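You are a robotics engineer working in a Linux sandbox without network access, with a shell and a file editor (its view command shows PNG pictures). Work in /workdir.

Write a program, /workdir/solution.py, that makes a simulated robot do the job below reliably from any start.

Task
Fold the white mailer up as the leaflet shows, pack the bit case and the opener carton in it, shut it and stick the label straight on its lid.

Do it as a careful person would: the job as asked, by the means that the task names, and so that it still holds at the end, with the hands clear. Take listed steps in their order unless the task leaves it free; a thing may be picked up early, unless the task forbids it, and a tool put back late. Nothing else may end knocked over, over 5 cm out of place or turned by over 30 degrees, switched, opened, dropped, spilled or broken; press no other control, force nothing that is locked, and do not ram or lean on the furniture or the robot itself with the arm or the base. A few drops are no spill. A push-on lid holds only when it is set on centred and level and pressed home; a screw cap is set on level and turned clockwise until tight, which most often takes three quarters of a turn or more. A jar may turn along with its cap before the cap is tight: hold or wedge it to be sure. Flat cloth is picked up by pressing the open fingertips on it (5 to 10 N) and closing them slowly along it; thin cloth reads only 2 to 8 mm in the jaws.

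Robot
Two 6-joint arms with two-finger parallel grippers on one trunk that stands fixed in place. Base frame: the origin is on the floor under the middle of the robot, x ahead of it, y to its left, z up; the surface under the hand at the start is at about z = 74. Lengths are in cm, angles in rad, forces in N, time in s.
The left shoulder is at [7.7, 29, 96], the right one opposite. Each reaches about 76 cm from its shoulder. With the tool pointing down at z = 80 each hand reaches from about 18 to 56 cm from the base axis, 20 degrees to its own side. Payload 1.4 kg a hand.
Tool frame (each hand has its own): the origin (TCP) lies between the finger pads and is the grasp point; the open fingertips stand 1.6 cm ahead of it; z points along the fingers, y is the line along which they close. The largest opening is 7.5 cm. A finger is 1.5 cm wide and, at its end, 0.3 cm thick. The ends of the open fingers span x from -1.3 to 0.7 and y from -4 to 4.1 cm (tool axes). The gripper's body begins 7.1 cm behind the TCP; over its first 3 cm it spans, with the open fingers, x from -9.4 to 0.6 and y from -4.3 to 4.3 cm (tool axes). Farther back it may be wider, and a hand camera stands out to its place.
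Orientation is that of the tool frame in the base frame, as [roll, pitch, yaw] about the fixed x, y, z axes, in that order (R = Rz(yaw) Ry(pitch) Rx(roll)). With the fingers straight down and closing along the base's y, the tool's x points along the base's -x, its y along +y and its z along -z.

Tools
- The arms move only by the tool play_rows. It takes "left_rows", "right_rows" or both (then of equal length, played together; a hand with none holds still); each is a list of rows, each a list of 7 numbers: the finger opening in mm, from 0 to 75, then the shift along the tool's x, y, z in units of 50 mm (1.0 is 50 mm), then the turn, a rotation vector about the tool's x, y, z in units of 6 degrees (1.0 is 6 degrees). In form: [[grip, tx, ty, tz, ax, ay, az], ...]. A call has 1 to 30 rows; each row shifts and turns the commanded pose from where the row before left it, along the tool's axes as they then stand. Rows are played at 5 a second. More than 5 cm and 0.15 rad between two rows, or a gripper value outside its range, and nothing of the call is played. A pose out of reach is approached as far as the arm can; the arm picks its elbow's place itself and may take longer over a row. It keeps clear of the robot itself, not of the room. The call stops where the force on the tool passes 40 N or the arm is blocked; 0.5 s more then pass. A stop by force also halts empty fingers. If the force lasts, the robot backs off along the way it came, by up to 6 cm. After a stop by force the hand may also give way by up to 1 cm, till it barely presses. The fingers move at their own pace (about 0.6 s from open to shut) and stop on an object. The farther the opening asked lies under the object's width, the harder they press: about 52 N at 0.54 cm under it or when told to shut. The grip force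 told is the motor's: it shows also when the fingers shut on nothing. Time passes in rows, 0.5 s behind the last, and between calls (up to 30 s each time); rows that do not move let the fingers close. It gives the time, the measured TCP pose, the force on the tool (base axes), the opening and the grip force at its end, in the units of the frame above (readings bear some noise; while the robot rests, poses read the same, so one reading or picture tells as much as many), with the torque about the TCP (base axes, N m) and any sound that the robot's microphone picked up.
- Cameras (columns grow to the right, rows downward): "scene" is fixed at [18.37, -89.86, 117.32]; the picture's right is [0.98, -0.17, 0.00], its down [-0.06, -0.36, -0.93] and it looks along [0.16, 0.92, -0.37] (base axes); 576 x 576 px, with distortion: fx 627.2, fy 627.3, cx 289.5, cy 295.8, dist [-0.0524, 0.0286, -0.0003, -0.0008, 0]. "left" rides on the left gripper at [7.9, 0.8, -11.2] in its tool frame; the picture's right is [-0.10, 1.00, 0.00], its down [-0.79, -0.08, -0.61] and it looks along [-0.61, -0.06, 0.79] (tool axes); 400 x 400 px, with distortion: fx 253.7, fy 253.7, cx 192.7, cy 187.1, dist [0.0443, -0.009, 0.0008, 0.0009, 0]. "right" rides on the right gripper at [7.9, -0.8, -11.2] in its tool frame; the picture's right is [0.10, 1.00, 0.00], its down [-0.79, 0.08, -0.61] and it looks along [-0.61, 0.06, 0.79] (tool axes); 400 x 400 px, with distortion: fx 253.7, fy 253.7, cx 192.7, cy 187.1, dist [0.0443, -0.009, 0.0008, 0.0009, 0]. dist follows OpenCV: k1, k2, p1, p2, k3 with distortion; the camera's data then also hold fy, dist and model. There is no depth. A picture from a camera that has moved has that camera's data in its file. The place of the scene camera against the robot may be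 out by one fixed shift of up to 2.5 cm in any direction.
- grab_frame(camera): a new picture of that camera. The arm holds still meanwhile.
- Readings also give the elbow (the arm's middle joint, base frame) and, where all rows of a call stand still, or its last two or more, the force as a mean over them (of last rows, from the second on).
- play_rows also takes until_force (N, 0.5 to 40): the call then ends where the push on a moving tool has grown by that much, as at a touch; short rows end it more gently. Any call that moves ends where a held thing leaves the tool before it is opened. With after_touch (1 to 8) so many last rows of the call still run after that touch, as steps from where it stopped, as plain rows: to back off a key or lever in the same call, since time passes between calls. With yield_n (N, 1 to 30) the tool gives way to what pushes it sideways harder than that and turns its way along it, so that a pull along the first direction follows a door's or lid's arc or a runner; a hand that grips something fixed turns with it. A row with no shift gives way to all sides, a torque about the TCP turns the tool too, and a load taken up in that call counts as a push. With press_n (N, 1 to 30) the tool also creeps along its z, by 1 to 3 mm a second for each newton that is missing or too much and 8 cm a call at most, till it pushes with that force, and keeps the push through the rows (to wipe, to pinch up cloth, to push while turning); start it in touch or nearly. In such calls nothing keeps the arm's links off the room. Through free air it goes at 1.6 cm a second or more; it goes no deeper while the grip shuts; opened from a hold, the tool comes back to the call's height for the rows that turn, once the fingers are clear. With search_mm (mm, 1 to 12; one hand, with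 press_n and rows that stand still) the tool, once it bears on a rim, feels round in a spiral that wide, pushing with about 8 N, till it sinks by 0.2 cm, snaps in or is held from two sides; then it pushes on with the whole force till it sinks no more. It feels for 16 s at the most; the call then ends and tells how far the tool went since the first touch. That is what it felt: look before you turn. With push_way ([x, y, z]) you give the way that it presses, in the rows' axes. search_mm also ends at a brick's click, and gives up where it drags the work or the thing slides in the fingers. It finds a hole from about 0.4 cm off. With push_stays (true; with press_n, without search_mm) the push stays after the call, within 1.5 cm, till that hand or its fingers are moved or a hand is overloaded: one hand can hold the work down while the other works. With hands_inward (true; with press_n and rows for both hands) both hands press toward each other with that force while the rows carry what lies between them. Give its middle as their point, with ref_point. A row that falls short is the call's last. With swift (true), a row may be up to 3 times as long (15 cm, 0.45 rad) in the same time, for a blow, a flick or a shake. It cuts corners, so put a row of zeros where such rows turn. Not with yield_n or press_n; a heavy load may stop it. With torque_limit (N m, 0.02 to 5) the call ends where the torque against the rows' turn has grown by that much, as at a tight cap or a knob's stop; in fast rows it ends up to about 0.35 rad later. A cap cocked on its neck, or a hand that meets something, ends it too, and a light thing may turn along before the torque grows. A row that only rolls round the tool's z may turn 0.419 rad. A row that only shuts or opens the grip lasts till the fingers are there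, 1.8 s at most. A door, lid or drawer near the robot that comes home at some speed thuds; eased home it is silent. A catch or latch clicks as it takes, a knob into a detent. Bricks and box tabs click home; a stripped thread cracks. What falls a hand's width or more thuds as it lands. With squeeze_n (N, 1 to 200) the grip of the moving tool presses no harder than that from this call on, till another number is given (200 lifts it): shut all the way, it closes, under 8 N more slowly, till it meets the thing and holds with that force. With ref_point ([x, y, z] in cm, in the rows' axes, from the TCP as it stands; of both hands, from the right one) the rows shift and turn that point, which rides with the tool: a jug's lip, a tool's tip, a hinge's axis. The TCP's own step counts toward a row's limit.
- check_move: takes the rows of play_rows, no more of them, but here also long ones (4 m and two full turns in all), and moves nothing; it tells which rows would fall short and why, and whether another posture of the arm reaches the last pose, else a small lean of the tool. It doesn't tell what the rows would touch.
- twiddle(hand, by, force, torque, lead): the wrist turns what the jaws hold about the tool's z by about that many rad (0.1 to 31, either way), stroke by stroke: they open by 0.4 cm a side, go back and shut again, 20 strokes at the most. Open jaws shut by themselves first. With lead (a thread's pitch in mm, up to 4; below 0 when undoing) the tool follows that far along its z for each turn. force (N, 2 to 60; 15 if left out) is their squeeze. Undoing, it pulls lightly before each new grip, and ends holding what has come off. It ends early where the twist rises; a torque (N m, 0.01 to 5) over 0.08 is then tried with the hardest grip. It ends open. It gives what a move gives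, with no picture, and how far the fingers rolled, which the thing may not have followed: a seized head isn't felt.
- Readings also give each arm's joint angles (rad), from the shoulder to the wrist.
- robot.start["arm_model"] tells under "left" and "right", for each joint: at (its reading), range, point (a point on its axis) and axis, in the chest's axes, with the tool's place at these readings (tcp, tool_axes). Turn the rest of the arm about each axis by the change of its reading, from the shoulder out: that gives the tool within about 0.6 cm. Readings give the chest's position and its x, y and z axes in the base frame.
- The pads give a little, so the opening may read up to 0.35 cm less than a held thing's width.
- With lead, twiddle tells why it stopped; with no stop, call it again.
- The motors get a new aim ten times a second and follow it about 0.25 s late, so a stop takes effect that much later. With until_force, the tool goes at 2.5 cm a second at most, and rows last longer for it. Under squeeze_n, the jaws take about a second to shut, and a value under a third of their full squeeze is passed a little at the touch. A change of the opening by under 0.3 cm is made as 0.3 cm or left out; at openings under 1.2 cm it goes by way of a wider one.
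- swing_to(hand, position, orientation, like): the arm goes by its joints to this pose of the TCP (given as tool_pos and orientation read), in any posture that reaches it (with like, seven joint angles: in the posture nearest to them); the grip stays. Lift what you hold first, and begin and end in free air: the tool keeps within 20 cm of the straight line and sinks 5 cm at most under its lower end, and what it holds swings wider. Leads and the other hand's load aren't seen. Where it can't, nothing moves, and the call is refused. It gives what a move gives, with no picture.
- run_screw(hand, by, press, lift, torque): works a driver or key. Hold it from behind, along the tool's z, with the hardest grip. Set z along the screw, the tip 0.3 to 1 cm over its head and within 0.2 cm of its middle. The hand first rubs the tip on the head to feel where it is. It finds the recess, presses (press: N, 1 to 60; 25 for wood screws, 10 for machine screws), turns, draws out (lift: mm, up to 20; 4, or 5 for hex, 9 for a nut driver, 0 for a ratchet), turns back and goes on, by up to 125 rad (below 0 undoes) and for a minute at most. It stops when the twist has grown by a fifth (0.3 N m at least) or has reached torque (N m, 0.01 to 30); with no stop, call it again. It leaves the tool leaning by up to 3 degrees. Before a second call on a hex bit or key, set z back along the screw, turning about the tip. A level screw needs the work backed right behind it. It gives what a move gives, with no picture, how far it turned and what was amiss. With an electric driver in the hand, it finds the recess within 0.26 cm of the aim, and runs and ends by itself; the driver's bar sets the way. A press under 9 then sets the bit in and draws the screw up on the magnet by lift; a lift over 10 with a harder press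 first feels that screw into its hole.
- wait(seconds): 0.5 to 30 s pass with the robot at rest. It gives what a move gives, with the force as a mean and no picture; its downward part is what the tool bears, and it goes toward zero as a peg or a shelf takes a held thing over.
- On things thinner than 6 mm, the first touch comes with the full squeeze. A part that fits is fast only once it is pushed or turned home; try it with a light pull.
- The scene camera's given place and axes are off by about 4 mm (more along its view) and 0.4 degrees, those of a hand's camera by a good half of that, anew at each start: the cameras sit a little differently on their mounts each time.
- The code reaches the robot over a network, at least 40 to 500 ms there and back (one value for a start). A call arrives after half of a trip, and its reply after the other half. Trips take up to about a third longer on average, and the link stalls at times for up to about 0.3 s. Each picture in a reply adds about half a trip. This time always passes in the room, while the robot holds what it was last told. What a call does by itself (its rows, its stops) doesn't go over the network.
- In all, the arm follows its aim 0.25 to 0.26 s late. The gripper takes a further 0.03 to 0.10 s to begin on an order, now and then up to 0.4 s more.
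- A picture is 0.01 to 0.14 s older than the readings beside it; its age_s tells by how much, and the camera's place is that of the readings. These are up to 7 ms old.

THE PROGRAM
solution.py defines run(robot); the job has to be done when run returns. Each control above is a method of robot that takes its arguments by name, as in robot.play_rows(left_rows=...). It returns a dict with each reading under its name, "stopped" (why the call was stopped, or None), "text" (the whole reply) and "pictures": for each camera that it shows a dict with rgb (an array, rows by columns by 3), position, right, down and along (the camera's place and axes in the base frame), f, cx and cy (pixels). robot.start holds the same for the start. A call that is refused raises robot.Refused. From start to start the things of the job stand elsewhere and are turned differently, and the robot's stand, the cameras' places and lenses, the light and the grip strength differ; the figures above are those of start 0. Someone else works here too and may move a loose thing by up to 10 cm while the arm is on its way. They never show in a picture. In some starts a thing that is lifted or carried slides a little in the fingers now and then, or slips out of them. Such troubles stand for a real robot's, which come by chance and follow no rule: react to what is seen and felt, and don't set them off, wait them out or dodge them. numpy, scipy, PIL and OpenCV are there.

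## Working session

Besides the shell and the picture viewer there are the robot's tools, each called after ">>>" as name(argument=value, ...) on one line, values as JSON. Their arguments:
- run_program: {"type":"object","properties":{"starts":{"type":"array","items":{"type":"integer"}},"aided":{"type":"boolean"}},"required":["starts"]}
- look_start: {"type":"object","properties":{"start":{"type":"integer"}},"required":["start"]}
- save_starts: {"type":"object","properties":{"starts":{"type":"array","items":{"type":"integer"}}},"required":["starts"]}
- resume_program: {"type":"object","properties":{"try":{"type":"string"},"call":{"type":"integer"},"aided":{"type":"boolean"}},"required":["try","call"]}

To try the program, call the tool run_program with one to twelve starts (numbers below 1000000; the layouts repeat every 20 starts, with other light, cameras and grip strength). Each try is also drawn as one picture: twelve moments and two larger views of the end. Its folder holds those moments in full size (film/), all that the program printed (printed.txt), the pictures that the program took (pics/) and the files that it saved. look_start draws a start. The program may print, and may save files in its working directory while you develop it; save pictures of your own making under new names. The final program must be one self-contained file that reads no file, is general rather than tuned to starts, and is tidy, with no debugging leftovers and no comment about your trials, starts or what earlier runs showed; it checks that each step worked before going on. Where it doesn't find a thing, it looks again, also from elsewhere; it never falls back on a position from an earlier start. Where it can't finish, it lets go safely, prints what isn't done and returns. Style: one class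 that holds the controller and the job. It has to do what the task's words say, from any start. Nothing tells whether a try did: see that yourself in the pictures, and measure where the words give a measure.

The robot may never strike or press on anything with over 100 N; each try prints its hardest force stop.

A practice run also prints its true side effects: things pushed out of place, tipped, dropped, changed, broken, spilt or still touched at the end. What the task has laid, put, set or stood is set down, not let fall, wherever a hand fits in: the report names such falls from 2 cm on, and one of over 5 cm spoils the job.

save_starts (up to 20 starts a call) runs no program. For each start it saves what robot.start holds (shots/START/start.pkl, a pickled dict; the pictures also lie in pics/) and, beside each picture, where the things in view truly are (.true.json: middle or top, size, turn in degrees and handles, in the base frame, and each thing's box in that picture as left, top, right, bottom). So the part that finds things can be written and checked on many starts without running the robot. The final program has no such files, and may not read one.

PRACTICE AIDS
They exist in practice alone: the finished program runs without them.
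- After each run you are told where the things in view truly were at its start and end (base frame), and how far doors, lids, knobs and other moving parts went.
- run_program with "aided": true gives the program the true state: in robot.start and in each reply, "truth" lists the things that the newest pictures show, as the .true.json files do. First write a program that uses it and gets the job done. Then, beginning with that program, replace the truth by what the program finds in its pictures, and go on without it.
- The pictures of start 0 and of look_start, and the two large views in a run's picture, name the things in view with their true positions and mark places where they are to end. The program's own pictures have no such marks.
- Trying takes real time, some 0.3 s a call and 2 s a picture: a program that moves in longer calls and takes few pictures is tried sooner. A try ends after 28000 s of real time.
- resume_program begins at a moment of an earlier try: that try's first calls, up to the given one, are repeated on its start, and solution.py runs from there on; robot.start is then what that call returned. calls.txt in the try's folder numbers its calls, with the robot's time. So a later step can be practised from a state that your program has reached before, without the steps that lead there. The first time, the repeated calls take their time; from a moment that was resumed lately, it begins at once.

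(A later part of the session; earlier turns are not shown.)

>>> run_program(starts=[0], aided=true)

```text
start 0: the program ran to its end; ended at 16 s after 17 calls; force stops 0; side effects: none; picture: runs/002_start0/film.png
truly, at the start (base frame, cm): white mailer middle [29.2, -3.4, 74.1], turned -81.0 degrees; bit case middle [27.1, 31.7, 74.9], turned 56.0 degrees; white mailer inside top [29.6, -3.3, 74.3], turned -81.0 degrees; opener carton middle [38.4, 27.7, 74.9], turned 87.0 degrees; label middle [36.3, -43.3, 81.5], turned -115.0 degrees; white mailer left wall top middle [26.8, 12.4, 74.1], turned to 0.0 degrees (shut 90.0, open 0.0); white mailer left inner wall middle [26.3, 15.8, 74.1], turned to 0.0 degrees (shut 90.0, open 0.0); white mailer right outer wall middle [31.0, -15.8, 74.1], turned to -0.0 degrees (shut 90.0, open 0.0); white mailer left outer wall middle [27.3, 9.0, 74.1], turned to -0.0 degrees (shut 90.0, open 0.0); white mailer left back ear middle [35.8, 9.1, 74.1], turned to 0.0 degrees (shut 90.0, open 0.0); white mailer right back ear middle [39.2, -13.4, 74.1], turned to 0.0 degrees (shut 90.0, open 0.0); white mailer right wall top middle [31.6, -19.2, 74.1], turned to 0.0 degrees (shut 90.0, open 0.0); white mailer back wall middle [37.6, -2.1, 74.1], turned to -0.0 degrees (shut 90.0, open 0.0); white mailer right front ear middle [22.6, -15.9, 74.1], turned to -0.0 degrees (shut 90.0, open 0.0); white mailer right inner wall middle [32.1, -22.6, 74.1], turned to 0.0 degrees (shut 90.0, open 0.0); white mailer front wall middle [20.8, -4.7, 74.1], turned to 0.0 degrees (shut 90.0, open 0.0)
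truly, at the end (base frame, cm): white mailer middle [29.2, -3.4, 74.1], turned -81.0 degrees; bit case middle [27.1, 31.7, 74.9], turned 56.0 degrees; white mailer inside top [29.6, -3.3, 74.3], turned -81.0 degrees; opener carton middle [38.4, 27.7, 74.9], turned 87.0 degrees; label middle [36.3, -43.3, 81.5], turned -115.0 degrees; white mailer right lid wing middle [47.5, -11.3, 74.1], turned to 0.0 degrees (shut 90.0, open 0.0); white mailer right back ear middle [39.2, -13.4, 74.1], turned to 0.0 degrees (shut 90.0, open 0.0); white mailer lid middle [45.9, -0.9, 74.1], turned to -0.0 degrees (shut 90.0, open 0.0); white mailer tuck flap middle [53.9, 0.3, 74.1], turned to -0.0 degrees (shut 90.0, open 0.0); white mailer back wall middle [37.6, -2.1, 74.1], turned to -0.0 degrees (shut 90.0, open 0.0); white mailer right wall top middle [31.6, -19.2, 74.1], turned to 0.0 degrees (shut 90.0, open 0.0); white mailer right outer wall middle [31.0, -15.8, 74.1], turned to -0.0 degrees (shut 90.0, open 0.0); white mailer right inner wall middle [32.1, -22.6, 74.1], turned to 0.0 degrees (shut 90.0, open 0.0); white mailer leaflet middle [69.3, -0.8, 87.3], turned -84.0 degrees; white mailer left lid wing middle [44.4, 9.5, 74.1], turned to 0.0 degrees (shut 90.0, open 0.0); white mailer right front ear middle [22.6, -15.9, 74.1], turned to -0.0 degrees (shut 90.0, open 0.0)
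truly, parts that move: white mailer left wall top turns from 90 (shut) to 0 (open) degrees: 0 at the start, 0 to 0 on the way, 0 at the end; white mailer left inner wall turns from 90 (shut) to 0 (open) degrees: 0 at the start, 0 to 0 on the way, 0 at the end; white mailer right outer wall turns from 90 (shut) to 0 (open) degrees: -0 at the start, -0 to -0 on the way, -0 at the end; white mailer left outer wall turns from 90 (shut) to 0 (open) degrees: -0 at the start, -0 to -0 on the way, -0 at the end; white mailer left back ear turns from 90 (shut) to 0 (open) degrees: 0 at the start, 0 to 0 on the way, 0 at the end; white mailer right back ear turns from 90 (shut) to 0 (open) degrees: 0 at the start, 0 to 0 on the way, 0 at the end; white mailer right wall top turns from 90 (shut) to 0 (open) degrees: 0 at the start, 0 to 0 on the way, 0 at the end; white mailer back wall turns from 90 (shut) to 0 (open) degrees: -0 at the start, -0 to -0 on the way, -0 at the end
3.3, 74.3], "size": [14.2, 8.1], "yaw": -81.0}, {"name": "opener carton", "centre": [38.4, 27.7, 74.9], "size": [12.8, 4.2, 1.8], "yaw": 87.0, "tilt": 0, "foot_top_z": [74.0, 75.8]}, {"name": "label", "centre": [36.3, -43.3, 81.5], "size": [5.8, 8.0, 0.0], "yaw": -115.0, "tilt": 0, "foot_top_z": [81.4, 81.6]}, {"name": "white mailer right lid wing", "centre": [47.5, -11.3, 74.1], "handles": [[48.9, -13.4, 74.1]], "moves": "turns", "axis": [-0.99, -0.15, 0.0], "pivot": [47.0, -9.0, 74.1], "now": 0.0, "shut_open": [90.0, 0.0]}, {"name": "white mailer right back ear", "centre": [39.2, -13.4, 74.1], "handles": [[39.1, -15.2, 74.1]], "moves": "turns", "axis": [-0.99, -0.15, 0.0], "pivot": [39.0, -11.0, 74.1], "now": 0.0, "shut_open": [90.0, 0.0]}, {"name": "white mailer lid", "centre": [45.9, -0.9, 74.1], "moves":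 "turns", "axis": [0.15, -0.99, 0.0], "pivot": [40.7, -1.7, 74.1], "now": -0.0, "shut_open": [90.0, 0.0]}, {"name": "white mailer tuck flap", "centre": [53.9, 0.3, 74.1], "handles": [[55.9, 0.6, 74.1]], "moves": "turns", "axis": [0.15, -0.99, 0.0], "pivot": [51.1, -0.1, 74.1], "now": -0.0, "shut_open": [90.0, 0.0]}, {"name": "white mailer back wall", "centre": [37.6, -2.1, 74.1], "moves": "turns", "axis": [0.15, -0.99, 0.0], "pivot": [34.5, -2.6, 74.1], "now": -0.0, "shut_open": [90.0, 0.0]}, {"name": "white mailer right wall top", "centre": [31.6, -19.2, 74.1], "moves": "turns", "axis": [-0.99, -0.15, 0.0], "pivot": [31.5, -18.9, 74.1], "now": 0.0, "shut_open": [90.0, 0.0]}, {"name": "white mailer right outer wall", "centre": [31.0, -15.8, 74.1], "moves": "turns", "axis": [-0.99, -0.15, 0.0], "pivot": [30.6, -12.6, 74.1], "now": -0.0, "shut_open": [90.0, 0.0]}, {"name": "white mailer right inner wall", "centre": [32.1, -22.6, 74.1], "handles": [[32.4, -24.9, 74.1]], "moves": "turns", "axis": [-0.99, -0.15, 0.0], "pivot": [31.6, -19.5, 74.1], "now": 0.0, "shut_open": [90.0, 0.0]}, {"name": "white mailer leaflet", "centre": [69.3, -0.8, 87.3], "size": [42.0, 19.3, 26.5], "yaw": -84.0, "tilt": 0, "foot_top_z": [74.0, 100.5]}, {"name": "white mailer left lid wing", "centre": [44.4, 9.5, 74.1], "handles": [[45.1, 11.9, 74.1]], "moves": "turns", "axis": [0.99, 0.15, 0.0], "pivot": [44.5, 7.2, 74.1], "now": 0.0, "shut_open": [90.0, 0.0]}, {"name": "white mailer right front ear", "centre": [22.6, -15.9, 74.1], "handles": [[23.2, -17.6, 74.1]], "moves": "turns", "axis": [-0.99, -0.15, 0.0], "pivot": [22.0, -13.6, 74.1], "now": -0.0, "shut_open": [90.0, 0.0]}]
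```

```bash
cd /workdir; ls -R runs/002_start0; cat runs/002_start0/calls.txt; cut -c1-900 runs/002_start0/printed.txt
```

```text
runs/002_start0:
calls.txt
film
film.png
pics
printed.txt
solution.py

runs/002_start0/film:
00_0s.png
01_0s.png
02_5s.png
03_5s.png
04_5s.png
05_7s.png
06_7s.png
07_12s.png
08_12s.png
09_12s.png
10_16s.png
11_16s.png

runs/002_start0/pics:
000_left.json
000_left.png
000_right.json
000_right.png
000_scene.json
000_scene.png
008_right.json
008_right.png
009_scene.json
009_scene.png
011_right.json
011_right.png
013_right.json
013_right.png
014_scene.json
014_scene.png
016_right.json
016_right.png
018_right.json
018_right.png
1 2.4 s play_rows
2 3.3 s play_rows
3 4.2 s play_rows
4 5.0 s play_rows
5 5.2 s check_move
6 6.6 s play_rows
7 6.8 s grab_frame
8 7.0 s grab_frame
9 8.8 s play_rows
10 8.9 s grab_frame
11 11.6 s play_rows
12 11.7 s grab_frame
13 11.9 s grab_frame
14 13.7 s play_rows
15 13.9 s grab_frame
16 16.0 s play_rows
17 16.2 s grab_frame
/workdir/runs/002_start0 ['.link', 'solution.py', 'printed.txt', 'pics'] True 3.13.15 (main, Aug  5 2026, 12:25:43) [GCC 15.3.0]
['Refused', '_answer', '_n', 'start']
[{"name": "white mailer", "centre": [29.2, -3.4, 74.1], "size": [18.6, 10.8, 0.3], "yaw": -81.0, "tilt": 0, "foot_top_z": [74.0, 74.3]}, {"name": "bit case", "centre": [27.1, 31.7, 74.9], "size": [10.0, 4.8, 1.9], "yaw": 56.0, "tilt": 0, "foot_top_z": [74.0, 75.9]}, {"name": "white mailer inside", "top": [29.6, -3.3, 74.3], "size": [14.2, 8.1], "yaw": -81.0}, {"name": "opener carton", "centre": [38.4, 27.7, 74.9], "size": [12.8, 4.2, 1.8], "yaw": 87.0, "tilt": 0, "foot_top_z": [74.0, 75.8]}, {"name": "label", "centre": [36.3, -43.3, 81.5], "size": [5.8, 8.0, 0.0], "yaw": -115.0, "tilt": 0, "foot_top_z": [81.4, 81.6]}, {"name": "white mailer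 left wall top", "centre": [26.8, 12.4, 74.1], "moves": "turns", "axis": [0.99, 0.15, 0.0], "pivot": [26.8, 12.1, 74.1], "now": 0.0, "shut_open": [90.0, 0.0]}, {"name": "white mailer left inner wall", "centre": [26.3, 15.8, 74.1], "handles": [[25.9, 18
left cmd [ 28.  35. 105.] got [ 28.33  31.73 103.39] rot err [ 0.2 -0.1  0.2] 2.4 None [] 1.1312346458435059
clock: 2.4
left_tool_pos: [28.33, 31.73, 103.39]
left_orientation: [3.138, 0.002, -3.138]
left_contact_force: [2.4, 0.2, 1.1]
left_torque: [0.04, -0.05, 0.04]
left_opening: 7.5
left_finger_force: 0.1
left_joint angles: [-0.063, 0.002, 0.0, 1.609, 1.531, 1.574, -0.061]
left_elbow: [8.0, 30.1, 122.39]
left hand out of reach, approached as far as the arm can: row 9 (row 9: joint 4 at its end (1 is at the shoulder); short by 1.2 cm and 0.0 rad)
right_tool_pos: [32.03, -9.55, 95.69]
right_orientation: [3.129, 0.004, -3.136]
right_contact_force: [-0.5, -0.9, 0.1]
right_torque: [-0.02, 0.01, 0.02]
right_opening: 7.5
right_finger_force: 0.0
right_joint angles: [0.59, 0.358, 0.0, 1.492, 1.283, 1.564, 0.585]
right_elbow: [15.42, -23.71, 120.7]
left joints allow a turn about the tool's z of: [1.222, -1.396]
chest position: [-0.01, 0.0, 96.0]
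chest axes: [[1.0, 0.0, 0.0], [0.0, 1.0, 0.0], [0.0, 0.0, 1.0]]
dict_keys(['stopped', 'text', 'clock', 'left_tool_pos', 'left_orientation', 'left_contact_force', 'left_torque', 'left_opening', 'left_finger_force', 'left_joint angles', 'left_elbow', 'left hand out of reach, approached as far as the arm can', 'right_tool_pos', 'right_orientation', 'right_contact_force', 'right_torque', 'right_opening', 'right_finger_force', 'right_joint angles', 'right_elbow', "left joints allow a turn about the tool's z of", 'chest position', 'chest axes', 'truth', 'pictures'])
left cmd [ 28.  35. 105.] got [ 28.32  31.73 103.39] rot err [ 0.2 -0.1  0.2] 3.3 None [] 0.46091508865356445
left cmd [ 28.  35. 105.] got [ 28.32  31.73 103.39] rot err [ 0.2 -0.1  0.2] 4.2 None [] 0.43952202796936035
left cmd [ 28.  35. 105.] got [ 28.32  31.73 103.39] rot err [ 0.2 -0.1  0.2] 5.0 None [] 0.439058780670166
every row is in reach
right cmd [ 45.  -2. 110.] got [36.06 -7.01 99.51] rot err [ 1.9 -1.6 -6.5] 6.6 None [] 0.7230474948883057
taken dict_keys(['stopped', 'text', 'taken', 'truth', 'pictures'])
right cmd [ 34.  -3. 110.] got [24.54 -7.28 99.57] rot err [ 0.3  0.3 -6.2] 8.8 None [] 0.8575243949890137
right cmd [ 52.  -2. 100.] got [42.57 -8.02 89.64] rot err [ 0.8 -0.  -6.2] 11.6 None [] 1.2547948360443115
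right cmd [ 58.   8. 103.] got [49.57  1.39 92.71] rot err [ 0.8 -0.4 -6.1] 13.7 None [] 0.8423528671264648
right cmd [ 58.  -8. 103.] got [ 47.9  -14.84  92.33] rot err [ 0.5  0.2 -6.8] 16.0 None [] 1.0417909622192383
[{"name": "white mailer", "centre": [29.2, -3.4, 74.1], "size": [18.6, 10.8, 0.3], "yaw": -81.0, "tilt": 0, "foot_top_z": [74.0, 74.3]}, {"name": "bit case", "centre": [27.1, 31.7, 74.9], "size": [10.0, 4.8, 1.9], "yaw": 56.0, "tilt": 0, "foot_top_z": [74.0, 75.9]}, {"name": "white mailer inside", "top": [29.6, -3.3, 74.3], "size": [14.2, 8.1], "yaw": -81.0}, {"name": "opener carton", "centre": [38.4, 27.7, 74.9], "size": [12.8, 4.2, 1.8], "yaw": 87.0, "tilt": 0, "foot_top_z": [74.0, 75.8]}, {"name": "label", "centre": [36.3, -43.3, 81.5], "size": [5.8, 8.0, 0.0], "yaw": -115.0, "tilt": 0, "foot_top_z": [81.4, 81.6]}, {"name": "white mailer right lid wing", "centre": [47.5, -11.3, 74.1], "handles": [[48.9, -13.4, 74.1]], "moves": "turns", "axis": [-0.99, -0.15, 0.0], "pivot": [47.0, -9.0, 74.1], "now": 0.0, "shut_open": [90.0, 0.0]}, {"name": "white mailer right back ear", "centre": [39.
```

```bash
cd /workdir; python3 -c "
import cv2,numpy as np
d='runs/002_start0/pics/'
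ims=[cv2.rotate(cv2.imread(d+n),cv2.ROTATE_180) for n in ['008_right.png','011_right.png','013_right.png','016_right.png','018_right.png']]
ims.append(cv2.resize(cv2.imread(d+'014_scene.png'),(400,400)))
cv2.imwrite('tmp/a.png',np.vstack([np.hstack(ims[:3]),np.hstack(ims[3:])]))
"
```

```text
(no output)
```

View /workdir/tmp/a.png

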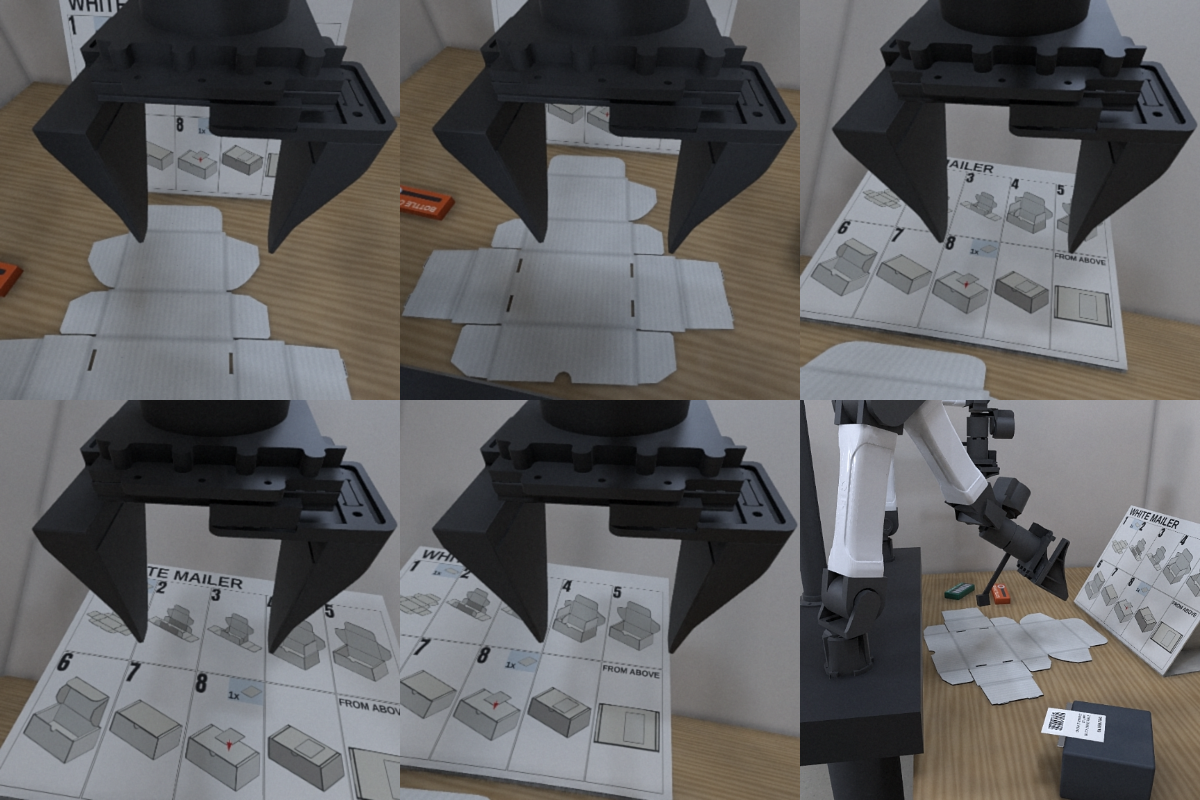

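```bash
cd /workdir; mkdir -p dev; cat > dev/geo.py <<'EOF'
import json,numpy as np,glob,collections,pickle
acc=collections.defaultdict(list)
for s in range(20):
    T={}
    for c in ('scene','left','right'):
        for t in json.load(open(f'/workdir/shots/{s}/pics/000_{c}.true.json'))['things']: T[t['name']]=t
    m=T['white mailer']; c=np.array(m['centre']); 
    # refine yaw from far pivots
    a=np.radians(m['yaw']+90)
    L=[t for n,t in T.items() if 'left' in n and 'wall' in n]; Rr=[t for n,t in T.items() if 'right' in n and 'wall' in n]
    if 'white mailer left inner wall' in T and 'white mailer right inner wall' in T:
        d=np.array(T['white mailer left inner wall']['handles'][0])-np.array(T['white mailer right inner wall']['handles'][0])
        a=np.arctan2(d[1],d[0])-np.pi/2
    else: continue
    R=np.array([[np.cos(a),-np.sin(a),0],[np.sin(a),np.cos(a),0],[0,0,1]])
    for n,t in T.items():
        if n.startswith('white mailer ') and 'pivot' in t:
            acc[n].append(np.r_[R.T@(np.array(t['pivot'])-c),R.T@(np.array(t['centre'])-c),R.T@(np.array(t.get('handles',[t['centre']])[0])-c)])
        elif n!='white mailer':
            p=R.T@(np.array(t.get('centre',t.get('top')))-c)
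            acc[n].append(np.r_[p,(t['yaw']-np.degrees(a)+180)%360-180])
    st=pickle.load(open(f'/workdir/shots/{s}/start.pkl','rb'))
    print(s,c,round(np.degrees(a),1),st['chest position'],st['left_tool_pos'],st['right_tool_pos'],st['left_orientation'],st['arm_model']['left']['point'][0], T.get('white mailer leaflet',{}).get('size'))
np.set_printoptions(suppress=True,linewidth=200)
for n,v in sorted(acc.items()):
    v=np.array(v)
    if v.shape[1]==9: print(n,len(v),v.mean(0).round(2),v.std(0).max().round(2))
    else: print(n,len(v),v.min(0).round(1),v.max(0).round(1))
EOF
python3 dev/geo.py; which gcc g++ cc; python3 -c "import mujoco" ; python3 -c "import matplotlib"; python3 -c "import numba"
```

```text
0 [29.2 -3.4 74.1] 8.6 [-0.01, 0.0, 96.0] [30.44, 13.63, 95.71] [32.03, -9.57, 95.69] [-3.134, 0.0, 3.136] [6.0, 30.0, -4.09] None
3 [36.9 -8.  74.1] -7.7 [0.0, -0.01, 95.98] [35.4, 17.69, 95.67] [26.25, -7.95, 99.71] [3.138, 0.005, 3.136] [6.0, 30.0, -4.09] None
4 [34.7  0.9 74.1] -15.1 [0.01, 0.0, 96.01] [30.34, 25.27, 101.38] [26.98, -3.48, 95.71] [-3.135, 0.004, 3.138] [6.0, 30.0, -4.09] None
5 [28.5 -4.8 74.1] 0.8 [0.01, -0.02, 95.98] [30.98, 12.75, 100.86] [31.12, -12.06, 95.7] [3.142, 0.007, 3.136] [6.0, 30.0, -4.09] None
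7 [ 35.2 -14.4  74.1] -3.7 [0.01, -0.0, 95.99] [32.4, 8.19, 95.71] [30.33, -25.25, 98.9] [-3.133, 0.002, 3.137] [6.0, 30.0, -4.09] None
10 [27.8 -0.1 74.1] -2.8 [-0.0, 0.03, 96.02] [34.88, 18.52, 95.7] [31.69, -10.52, 95.7] [-3.133, 0.003, 3.136] [6.0, 30.0, -4.09] None
11 [37.8  2.7 74.1] 2.8 [-0.01, -0.02, 95.99] [35.89, 23.57, 95.68] [28.49, -42.11, 95.56] [3.136, 0.004, 3.137] [6.0, 30.0, -4.09] None
12 [38.8  7.4 74.1] 24.3 [0.0, -0.0, 96.01] [20.81, 51.76, 97.58] [27.21, -2.61, 95.7] [3.133, -0.003, -3.138] [6.0, 30.0, -4.09] None
14 [27.5 -1.  74.1] -25.9 [0.01, -0.01, 96.01] [31.99, 23.14, 95.7] [26.7, -6.27, 100.28] [3.134, -0.002, 3.138] [6.0, 30.0, -4.09] None
15 [42.8 -1.  74.1] 8.5 [-0.0, -0.01, 95.99] [31.08, 12.62, 100.42] [31.11, -12.47, 95.69] [3.14, 0.007, 3.138] [6.0, 30.0, -4.09] None
16 [28.6 -7.8 74.1] -14.0 [0.02, -0.01, 95.99] [26.1, 8.03, 98.62] [35.08, -18.15, 95.68] [-3.133, 0.0, 3.136] [6.0, 30.0, -4.09] None
17 [31.2 -1.3 74.1] -10.1 [0.0, 0.01, 96.0] [33.65, 20.62, 99.14] [31.28, -11.69, 95.71] [-3.135, 0.003, 3.136] [6.0, 30.0, -4.09] None
bit case 12 [ -16.9   25.9    0.8 -166.8] [ 17.4  43.9   0.8 162.9]
label 12 [  -4.1  -41.3    7.4 -133.3] [ 24.9 -19.    7.4 -45.9]
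label feeder 1 [ 14.9 -32.8   3.6 -76.8] [ 14.9 -32.8   3.6 -76.8]
opener carton 12 [  -1.3   24.6    0.8 -177.8] [ 29.3  49.    0.8 128.7]
white mailer back wall 10 [ 5.4  -0.    0.    8.57  0.02  0.    8.57  0.02  0.  ] 0.05
white mailer front wall 10 [-5.4 -0.   0.  -8.5  0.   0.  -8.5  0.   0. ] 0.04
white mailer inside 12 [  0.4  -0.    0.2 -90.3] [  0.4   0.1   0.2 -89.5]
white mailer left back ear 7 [ 8.63  8.99  0.    8.38 11.37  0.    8.03 13.2   0.  ] 0.05
white mailer left front ear 8 [-8.64  9.01  0.   -8.41 11.38  0.   -8.03 13.21  0.  ] 0.07
white mailer left inner wall 12 [-0.   16.34  0.    0.01 19.43  0.    0.01 21.74  0.  ] 0.04
white mailer left lid wing 1 [16.71  8.1   0.   16.93 10.5   0.   18.04 12.75  0.  ] 0.0
white mailer left outer wall 11 [-0.    9.34  0.   -0.01 12.51  0.   -0.01 12.51  0.  ] 0.04
white mailer left wall top 12 [-0.   15.65  0.    0.01 16.    0.    0.01 16.    0.  ] 0.05
white mailer lid 3 [11.72  0.01  0.   16.97  0.05  0.   16.97  0.05  0.  ] 0.05
white mailer right back ear 10 [  8.64  -8.97   0.     8.42 -11.36   0.     8.02 -13.17   0.  ] 0.05
white mailer right front ear 9 [ -8.59  -8.99   0.    -8.37 -11.37   0.    -8.01 -13.18   0.  ] 0.04
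white mailer right inner wall 12 [  0.01 -16.29   0.     0.01 -19.4    0.     0.01 -21.73   0.  ] 0.06
white mailer right lid wing 4 [ 16.79  -8.18   0.    16.98 -10.48   0.    18.02 -12.77   0.  ] 0.05
white mailer right outer wall 11 [  0.03  -9.32   0.     0.02 -12.48   0.     0.02 -12.48   0.  ] 0.05
white mailer right wall top 11 [  0.   -15.62   0.     0.02 -15.98   0.     0.02 -15.98   0.  ] 0.05which: no gcc in (/usr/local/sbin:/usr/local/bin:/usr/sbin:/usr/bin:/sbin:/bin)
which: no g++ in (/usr/local/sbin:/usr/local/bin:/usr/sbin:/usr/bin:/sbin:/bin)
which: no cc in (/usr/local/sbin:/usr/local/bin:/usr/sbin:/usr/bin:/sbin:/bin)
Traceback (most recent call last):
  File "<string>", line 1, in <module>
    import matplotlib
ModuleNotFoundError: No module named 'matplotlib'
Traceback (most recent call last):
  File "<string>", line 1, in <module>
    import numba
ModuleNotFoundError: No module named 'numba'
```

```bash
cd /workdir; cat > dev/kin.py <<'EOF'
import numpy as np
from scipy.spatial.transform import Rotation as Rot
def rv(v): return Rot.from_rotvec(v).as_matrix()
def logR(R): return Rot.from_matrix(R).as_rotvec()
def Rx(d): return rv([np.radians(d),0,0])
def Ry(d): return rv([0,np.radians(d),0])
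def Rz(d): return rv([0,0,np.radians(d)])
DOWN=np.diag([-1.,1,-1])
IDX=[0,1,3,4,5,6]
def axrot(a,t):
    K=np.array([[0,-a[2],a[1]],[a[2],0,-a[0]],[-a[1],a[0],0]])
    return np.eye(3)+np.sin(t)*K+(1-np.cos(t))*K@K
class Arm:
    def __init__(s,m,chest=(0,0,96.)):
        s.at=np.array(m['at'])[IDX]; s.rng=np.array(m['range'])[IDX]
        s.pt=np.array(m['point'])[IDX]+chest; s.ax=np.array(m['axis'])[IDX]
        s.ax/=np.linalg.norm(s.ax,axis=1)[:,None]
        s.tcp=np.array(m['tcp'])+chest
        u,_,v=np.linalg.svd(np.array(m['tool_axes']).T); s.R=u@v
    def fk(s,q,full=False):
        R=np.eye(3); t=np.zeros(3); P=[];A=[]
        for i in range(6):
            P.append(R@s.pt[i]+t); A.append(R@s.ax[i])
            Q=axrot(s.ax[i],q[i]-s.at[i])
            t=t+R@(s.pt[i]-Q@s.pt[i]); R=R@Q
        p=R@s.tcp+t
        if full: return p,R@s.R,np.array(P),np.array(A)
        return p,R@s.R
    def jac(s,q):
        p,R,P,A=s.fk(q,True)
        return p,R,np.vstack([np.cross(A,p-P).T,A.T])
    def ik(s,p,R,q0=None,it=60):
        q=np.array(s.at if q0 is None else q0,float)
        W=np.array([1,1,1,20,20,20.])
        for i in range(it):
            pp,RR,J=s.jac(q)
            e=np.r_[p-pp,logR(R@RR.T)]*W
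            if np.linalg.norm(e)<1e-3: break
            J=J*W[:,None]
            d=np.linalg.solve(J.T@J+0.5*np.eye(6),J.T@e)
            d*=min(1,0.4/np.abs(d).max())
            q=q+d
        return q,np.linalg.norm(e),np.minimum(q-s.rng[:,0],s.rng[:,1]-q)
if __name__=='__main__':
    import pickle
    np.set_printoptions(suppress=True,precision=3,linewidth=200)
    for s in (0,7):
        st=pickle.load(open(f'/workdir/shots/{s}/start.pkl','rb'))
        for h in('left','right'):
            a=Arm(st['arm_model'][h])
            p,R,P,A=a.fk(np.array([0,0,np.pi/2,np.pi/2,np.pi/2,0]),True)
            print(h,p,R,P,A,sep='\n')
        break
    a=Arm(st['arm_model']['left'])
    print(a.fk(np.array([-0.063, 0.002, 1.609, 1.531, 1.574, -0.061])))
EOF
python3 dev/kin.py
```

```text
left
[ 28.094  30.001 104.37 ]
[[-1. -0. -0.]
 [-0.  1.  0.]
 [ 0.  0. -1.]]
[[  6.     30.     91.91 ]
 [  7.997  30.001  96.   ]
 [  8.     29.993 122.405]
 [ 32.501  30.002 128.402]
 [ 36.447  30.002 120.998]
 [ 32.5    30.002 117.472]]
[[ 0.  0. -1.]
 [-0.  1.  0.]
 [-0.  1.  0.]
 [-0.  1.  0.]
 [ 1.  0.  0.]
 [ 0. -0.  1.]]
right
[ 28.095 -29.997 104.37 ]
[[-1. -0.  0.]
 [-0.  1.  0.]
 [-0.  0. -1.]]
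[[  6.    -30.     91.91 ]
 [  7.997 -29.999  96.   ]
 [  7.998 -29.999 122.397]
 [ 32.498 -29.995 128.397]
 [ 36.449 -29.995 121.002]
 [ 32.498 -30.001 117.467]]
[[ 0.  0.  1.]
 [ 0.  1.  0.]
 [ 0.  1. -0.]
 [ 0.  1. -0.]
 [-1.  0. -0.]
 [ 0.  0. -1.]]
(array([ 28.302,  31.731, 103.383]), array([[-1.   , -0.002, -0.001],
       [-0.002,  1.   ,  0.003],
       [ 0.001,  0.003, -1.   ]]))
```

```bash
cd /workdir; cat > dev/base.py <<'EOF'
import numpy as np, time, pickle, json, cv2
from kin import *
np.set_printoptions(suppress=True,precision=2,linewidth=200)
H=('left','right')
def pose(r,h):
    return np.array(r[h+'_tool_pos'],float), Rot.from_euler('xyz',r[h+'_orientation']).as_matrix()
def ori(yaw=0,pitch=0,roll=0):
    """fingers down; yaw about vertical, pitch>0 fingers point towards local +x, roll>0 towards local +y"""
    return Rz(yaw)@Ry(-pitch)@Rx(roll)@DOWN
class Base:
    def __init__(s,robot):
        s.robot=robot; s.r=robot.start
        s.cmd={h:pose(s.r,h) for h in H}
        s.grip={h:75. for h in H}
        st=pickle.load(open('/workdir/shots/0/start.pkl','rb'))
        s.arm={h:Arm(st['arm_model'][h]) for h in H}
        s.truth={}; s.upd(s.r); s.n=0; s.log=[]
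    def upd(s,r):
        for t in r.get('truth') or []: s.truth[t['name'].replace('white mailer ','')]=t
    def q(s,h): return np.array(s.r[h+'_joint angles'])[IDX]
    def seg(s,a,b,n):
        w=logR(a[1].T@b[1])
        return [(a[0]+(b[0]-a[0])*i/n,a[1]@rv(w*i/n)) for i in range(1,n+1)]
    def path(s,h,ways,step=2.5,turn=0.12):
        out=[];a=s.cmd[h]
        for b in ways:
            b=(np.array(b[0],float),a[1] if b[1] is None else b[1])
            n=int(max(1,np.ceil(np.linalg.norm(b[0]-a[0])/step-1e-6),np.ceil(np.linalg.norm(logR(a[1].T@b[1]))/turn-1e-6)))
            out+=s.seg(a,b,n); a=b
        return out
    def play(s,paths,grips={},quiet=False,**kw):
        n=max(len(p) for p in paths.values())
        paths={h:list(p)+[p[-1]]*(n-len(p)) for h,p in paths.items()}
        for h,g in grips.items():
            if g is not None: s.grip[h]=g
        for k in range(0,n,30):
            args={}
            for h,p in paths.items():
                a=s.cmd[h];rows=[]
                for b in p[k:k+30]:
                    rows.append([float(s.grip[h]),*map(float,a[1].T@(b[0]-a[0])/5),*map(float,np.degrees(logR(a[1].T@b[1]))/6)]); a=b
                args[h+'_rows']=rows; s.cmd[h]=a
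            s.r=s.robot.play_rows(**args,**kw); s.upd(s.r)
            odd=[l for l in s.r['text'].split('\n') if not l.startswith(('left_','right_','chest','clock')) and 'joints allow' not in l]
            for h in paths:
                p,R=pose(s.r,h)
                if not quiet or odd: print(f"[{s.r['clock']:.1f}] {h} cmd",s.cmd[h][0],'err',p-s.cmd[h][0],'rot',np.degrees(logR(R@s.cmd[h][1].T)).round(1),'F',s.r[h+'_contact_force'],'open',s.r[h+'_opening'],s.r['stopped'] or '',odd or '')
            if s.r['stopped'] or any('out of reach' in l for l in odd):
                for h in paths: s.cmd[h]=pose(s.r,h)
                return False
        return True
    def go(s,h,p,R=None,g=None,step=2.5,**kw):
        return s.play({h:s.path(h,[(p,R)],step)},{h:g},**kw)
    def rel(s,h,d,**kw): return s.go(h,s.cmd[h][0]+np.array(d,float),**kw)
    def pic(s,c,name=None):
        g=s.robot.grab_frame(camera=c); s.upd(g); P=g['pictures'][c]
        s.n+=1
        pickle.dump(dict(pic=P,cam=c,r={k:v for k,v in s.r.items() if k!='pictures'},truth=s.truth,cmd=s.cmd),open(f'p{s.n:02d}_{name or c}.pkl','wb'))
        return P
    def frame(s):
        m=s.truth['white mailer']; c=np.array(m['centre']); c[2]=74.
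        a=m['yaw']+90
        a=(a+90)%180-90
        return c,a
    def angles(s):
        print('   angles',{n:t['now'] for n,t in s.truth.items() if 'now' in t and abs(t['now'])>0.4},s.truth['white mailer']['centre'],s.truth['white mailer']['yaw'],s.truth['white mailer']['tilt'])
EOF
cat > solution.py <<'EOF'
import sys; sys.path.insert(0,'/workdir/dev')
from base import *
def run(robot):
    b=Base(robot)
    c,a=b.frame(); B=lambda x,y,z: c+Rz(a)@np.array([x,y,z])
    b.go('left',[30,34,92],ori(0))
    # blank from above
    for k,(p,o) in enumerate([(B(4,0,24),ori(a,0)),(B(20,0,24),ori(a,8)),(B(5,-12,14),ori(a,0)),(B(5,10,14),ori(a,0)),(B(20,0,14),ori(a,0)),(B(-2,0,14),ori(a,0))]):
        b.go('right',p,o); b.pic('right')
    # leaflet
    L=lambda x,y,z: np.array([69.3,-0.8,74])+Rz(6)@np.array([x,y,z])
    for y in (13,2,-11):
        b.go('right',L(-7,y,25),ori(6,62)); b.pic('right')
    b.go('right',L(-14,-11,20),ori(6,62))
    for y in (-11,2,13):
        b.go('right',L(-12,y,15),ori(6,62)); b.pic('right')
    b.go('right',[40,-20,92],ori(0))
    # control tests on the bare table with the left hand
    b.go('left',[40,40,80],ori(0),g=0)
    for i in range(6): b.rel('left',[0.2,0,0])
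    for i in range(6): b.rel('left',[-0.2,0,0])
    for i in range(4): b.rel('left',[0,0.2,0])
    for i in range(4): b.rel('left',[0,-0.2,0])
    b.go('left',[40,40,77])
    for i in range(9): b.rel('left',[0,0,-0.3])
    b.rel('left',[0,0,0]); b.rel('left',[0,0,0])
    for i in range(9): b.rel('left',[0,0,0.3])
    b.go('left',[40,40,73],until_force=4,step=0.4)
    print(b.r['text'])
    b.rel('left',[0,0,0]); b.rel('left',[0,0,3])
EOF
```

```text
(no output)
```

>>> run_program(starts=[0], aided=true)

```text
start 0: the program ran to its end; ended at 75 s after 72 calls; force stops 0; side effects: none; picture: runs/003_start0/film.png
truly, at the start (base frame, cm): white mailer middle [29.2, -3.4, 74.1], turned -81.0 degrees; bit case middle [27.1, 31.7, 74.9], turned 56.0 degrees; white mailer inside top [29.6, -3.3, 74.3], turned -81.0 degrees; opener carton middle [38.4, 27.7, 74.9], turned 87.0 degrees; label middle [36.3, -43.3, 81.5], turned -115.0 degrees; white mailer left wall top middle [26.8, 12.4, 74.1], turned to 0.0 degrees (shut 90.0, open 0.0); white mailer left inner wall middle [26.3, 15.8, 74.1], turned to 0.0 degrees (shut 90.0, open 0.0); white mailer right outer wall middle [31.0, -15.8, 74.1], turned to -0.0 degrees (shut 90.0, open 0.0); white mailer left outer wall middle [27.3, 9.0, 74.1], turned to -0.0 degrees (shut 90.0, open 0.0); white mailer left back ear middle [35.8, 9.1, 74.1], turned to 0.0 degrees (shut 90.0, open 0.0); white mailer right back ear middle [39.2, -13.4, 74.1], turned to 0.0 degrees (shut 90.0, open 0.0); white mailer right wall top middle [31.6, -19.2, 74.1], turned to 0.0 degrees (shut 90.0, open 0.0); white mailer back wall middle [37.6, -2.1, 74.1], turned to -0.0 degrees (shut 90.0, open 0.0); white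 mailer right front ear middle [22.6, -15.9, 74.1], turned to -0.0 degrees (shut 90.0, open 0.0); white mailer right inner wall middle [32.1, -22.6, 74.1], turned to 0.0 degrees (shut 90.0, open 0.0); white mailer front wall middle [20.8, -4.7, 74.1], turned to 0.0 degrees (shut 90.0, open 0.0)
truly, at the end (base frame, cm): white mailer middle [29.2, -3.4, 74.1], turned -81.0 degrees; bit case middle [27.1, 31.7, 74.9], turned 56.0 degrees; white mailer inside top [29.6, -3.3, 74.3], turned -81.0 degrees; opener carton middle [38.4, 27.7, 74.9], turned 87.0 degrees; label middle [36.3, -43.3, 81.5], turned -115.0 degrees; white mailer right back ear middle [39.2, -13.4, 74.1], turned to 0.0 degrees (shut 90.0, open 0.0); white mailer right inner wall middle [32.1, -22.6, 74.1], turned to 0.0 degrees (shut 90.0, open 0.0); white mailer right wall top middle [31.6, -19.2, 74.1], turned to 0.0 degrees (shut 90.0, open 0.0); white mailer right outer wall middle [31.0, -15.8, 74.1], turned to -0.0 degrees (shut 90.0, open 0.0); white mailer right lid wing middle [47.5, -11.3, 74.1], turned to 0.0 degrees (shut 90.0, open 0.0); white mailer right front ear middle [22.6, -15.9, 74.1], turned to -0.0 degrees (shut 90.0, open 0.0); white mailer back wall middle [37.6, -2.1, 74.1], turned to -0.0 degrees (shut 90.0, open 0.0); white mailer lid middle [45.9, -0.9, 74.1], turned to -0.0 degrees (shut 90.0, open 0.0); white mailer left inner wall middle [26.3, 15.8, 74.1], turned to 0.0 degrees (shut 90.0, open 0.0); label feeder middle [40.2, -45.1, 77.7], turned -115.0 degrees; white mailer left wall top middle [26.8, 12.4, 74.1], turned to 0.0 degrees (shut 90.0, open 0.0)
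truly, parts that move: white mailer left wall top turns from 90 (shut) to 0 (open) degrees: 0 at the start, 0 to 0 on the way, 0 at the end; white mailer left inner wall turns from 90 (shut) to 0 (open) degrees: 0 at the start, 0 to 0 on the way, 0 at the end; white mailer right outer wall turns from 90 (shut) to 0 (open) degrees: -0 at the start, -0 to -0 on the way, -0 at the end; white mailer left outer wall turns from 90 (shut) to 0 (open) degrees: -0 at the start, -0 to -0 on the way, -0 at the end; white mailer left back ear turns from 90 (shut) to 0 (open) degrees: 0 at the start, 0 to 0 on the way, 0 at the end; white mailer right back ear turns from 90 (shut) to 0 (open) degrees: 0 at the start, 0 to 0 on the way, 0 at the end; white mailer right wall top turns from 90 (shut) to 0 (open) degrees: 0 at the start, 0 to 0 on the way, 0 at the end; white mailer back wall turns from 90 (shut) to 0 (open) degrees: -0 at the start, -0 to -0 on the way, -0 at the end
.6] err [-0.13  0.08  0.74] rot [ 0.2  0.3 -0.1] F [2.5, 0.2, 17.4] open 0.0  
[65.2] left cmd [40.  40.  74.9] err [-0.08  0.04  0.51] rot [ 0.2  0.2 -0.2] F [1.6, 1.0, 10.5] open 0.0  
[66.1] left cmd [40.  40.  75.2] err [-0.06  0.06  0.27] rot [ 0.2  0.2 -0.1] F [2.1, 0.7, 6.0] open 0.0  
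[66.9] left cmd [40.  40.  75.5] err [-0.04  0.01  0.02] rot [ 0.2  0.2 -0.2] F [0.3, 0.7, 1.0] open 0.0  
[67.8] left cmd [40.  40.  75.8] err [-0.03  0.05 -0.14] rot [ 0.2  0.1 -0.1] F [2.0, 0.2, -2.9] open 0.0  
[68.7] left cmd [40.  40.  76.1] err [ 0.    0.07 -0.15] rot [ 0.3 -0.  -0.1] F [0.6, -0.1, -3.1] open 0.0  
[69.5] left cmd [40.  40.  76.4] err [-0.07  0.14 -0.06] rot [ 0.3 -0.  -0. ] F [2.5, 0.2, -2.4] open 0.0  
[70.4] left cmd [40.  40.  76.7] err [-0.02  0.1  -0.01] rot [ 0.3 -0.1 -0.1] F [3.5, 0.7, -2.1] open 0.0  
[71.3] left cmd [40. 40. 77.] err [-0.06  0.1  -0.05] rot [ 0.2 -0.  -0.1] F [-0.4, -0.6, -1.4] open 0.0  
[73.2] left cmd [40. 40. 73.] err [0.04 0.13 2.52] rot [ 0.2 -0.  -0.1] F [2.2, -0.4, 0.5] open 0.0 stopped in row 6 (left hand): the force on the tool changed by as much as was asked; the commanded pose now lies on the row's line, as far along as the tool got ["stopped in row 6 (left hand): the force on the tool changed by as much as was asked; the commanded pose now lies on the row's line, as far along as the tool got"]
clock: 73.2
left_tool_pos: [40.04, 40.13, 75.52]
left_orientation: [3.138, 0.0, 3.14]
left_contact_force: [2.2, -0.4, 0.5]
left_torque: [0.0, 0.03, 0.0]
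left_opening: 0.0
left_finger_force: 38.0
left_joint angles: [-0.255, 0.75, 0.0, 1.735, 0.656, 1.574, -0.257]
left_elbow: [25.42, 35.09, 115.31]
right_tool_pos: [39.95, -20.54, 91.9]
right_orientation: [-3.131, 0.0, 3.136]
right_contact_force: [0.4, -0.7, 0.4]
right_torque: [0.01, -0.04, 0.0]
right_opening: 7.5
right_finger_force: 0.0
right_joint angles: [0.246, 0.496, 0.0, 1.447, 1.203, 1.581, 0.251]
right_elbow: [20.1, -26.5, 119.21]
left joints allow a turn about the tool's z of: [1.745, -2.443]
chest position: [-0.01, 0.0, 96.0]
chest axes: [[1.0, 0.0, 0.0], [0.0, 1.0, 0.0], [0.0, 0.0, 1.0]]
stopped in row 6 (left hand): the force on the tool changed by as much as was asked; the commanded pose now lies on the row's line, as far along as the tool got
[74.0] left cmd [40.04 40.13 75.52] err [ 0.01 -0.09  0.03] rot [0. 0. 0.] F [-1.3, 0.3, 0.0] open 0.0  
[75.2] left cmd [40.04 40.13 78.52] err [-0.06 -0.02 -0.16] rot [-0.1  0.1  0.1] F [2.4, 0.5, -3.1] open 0.0
```

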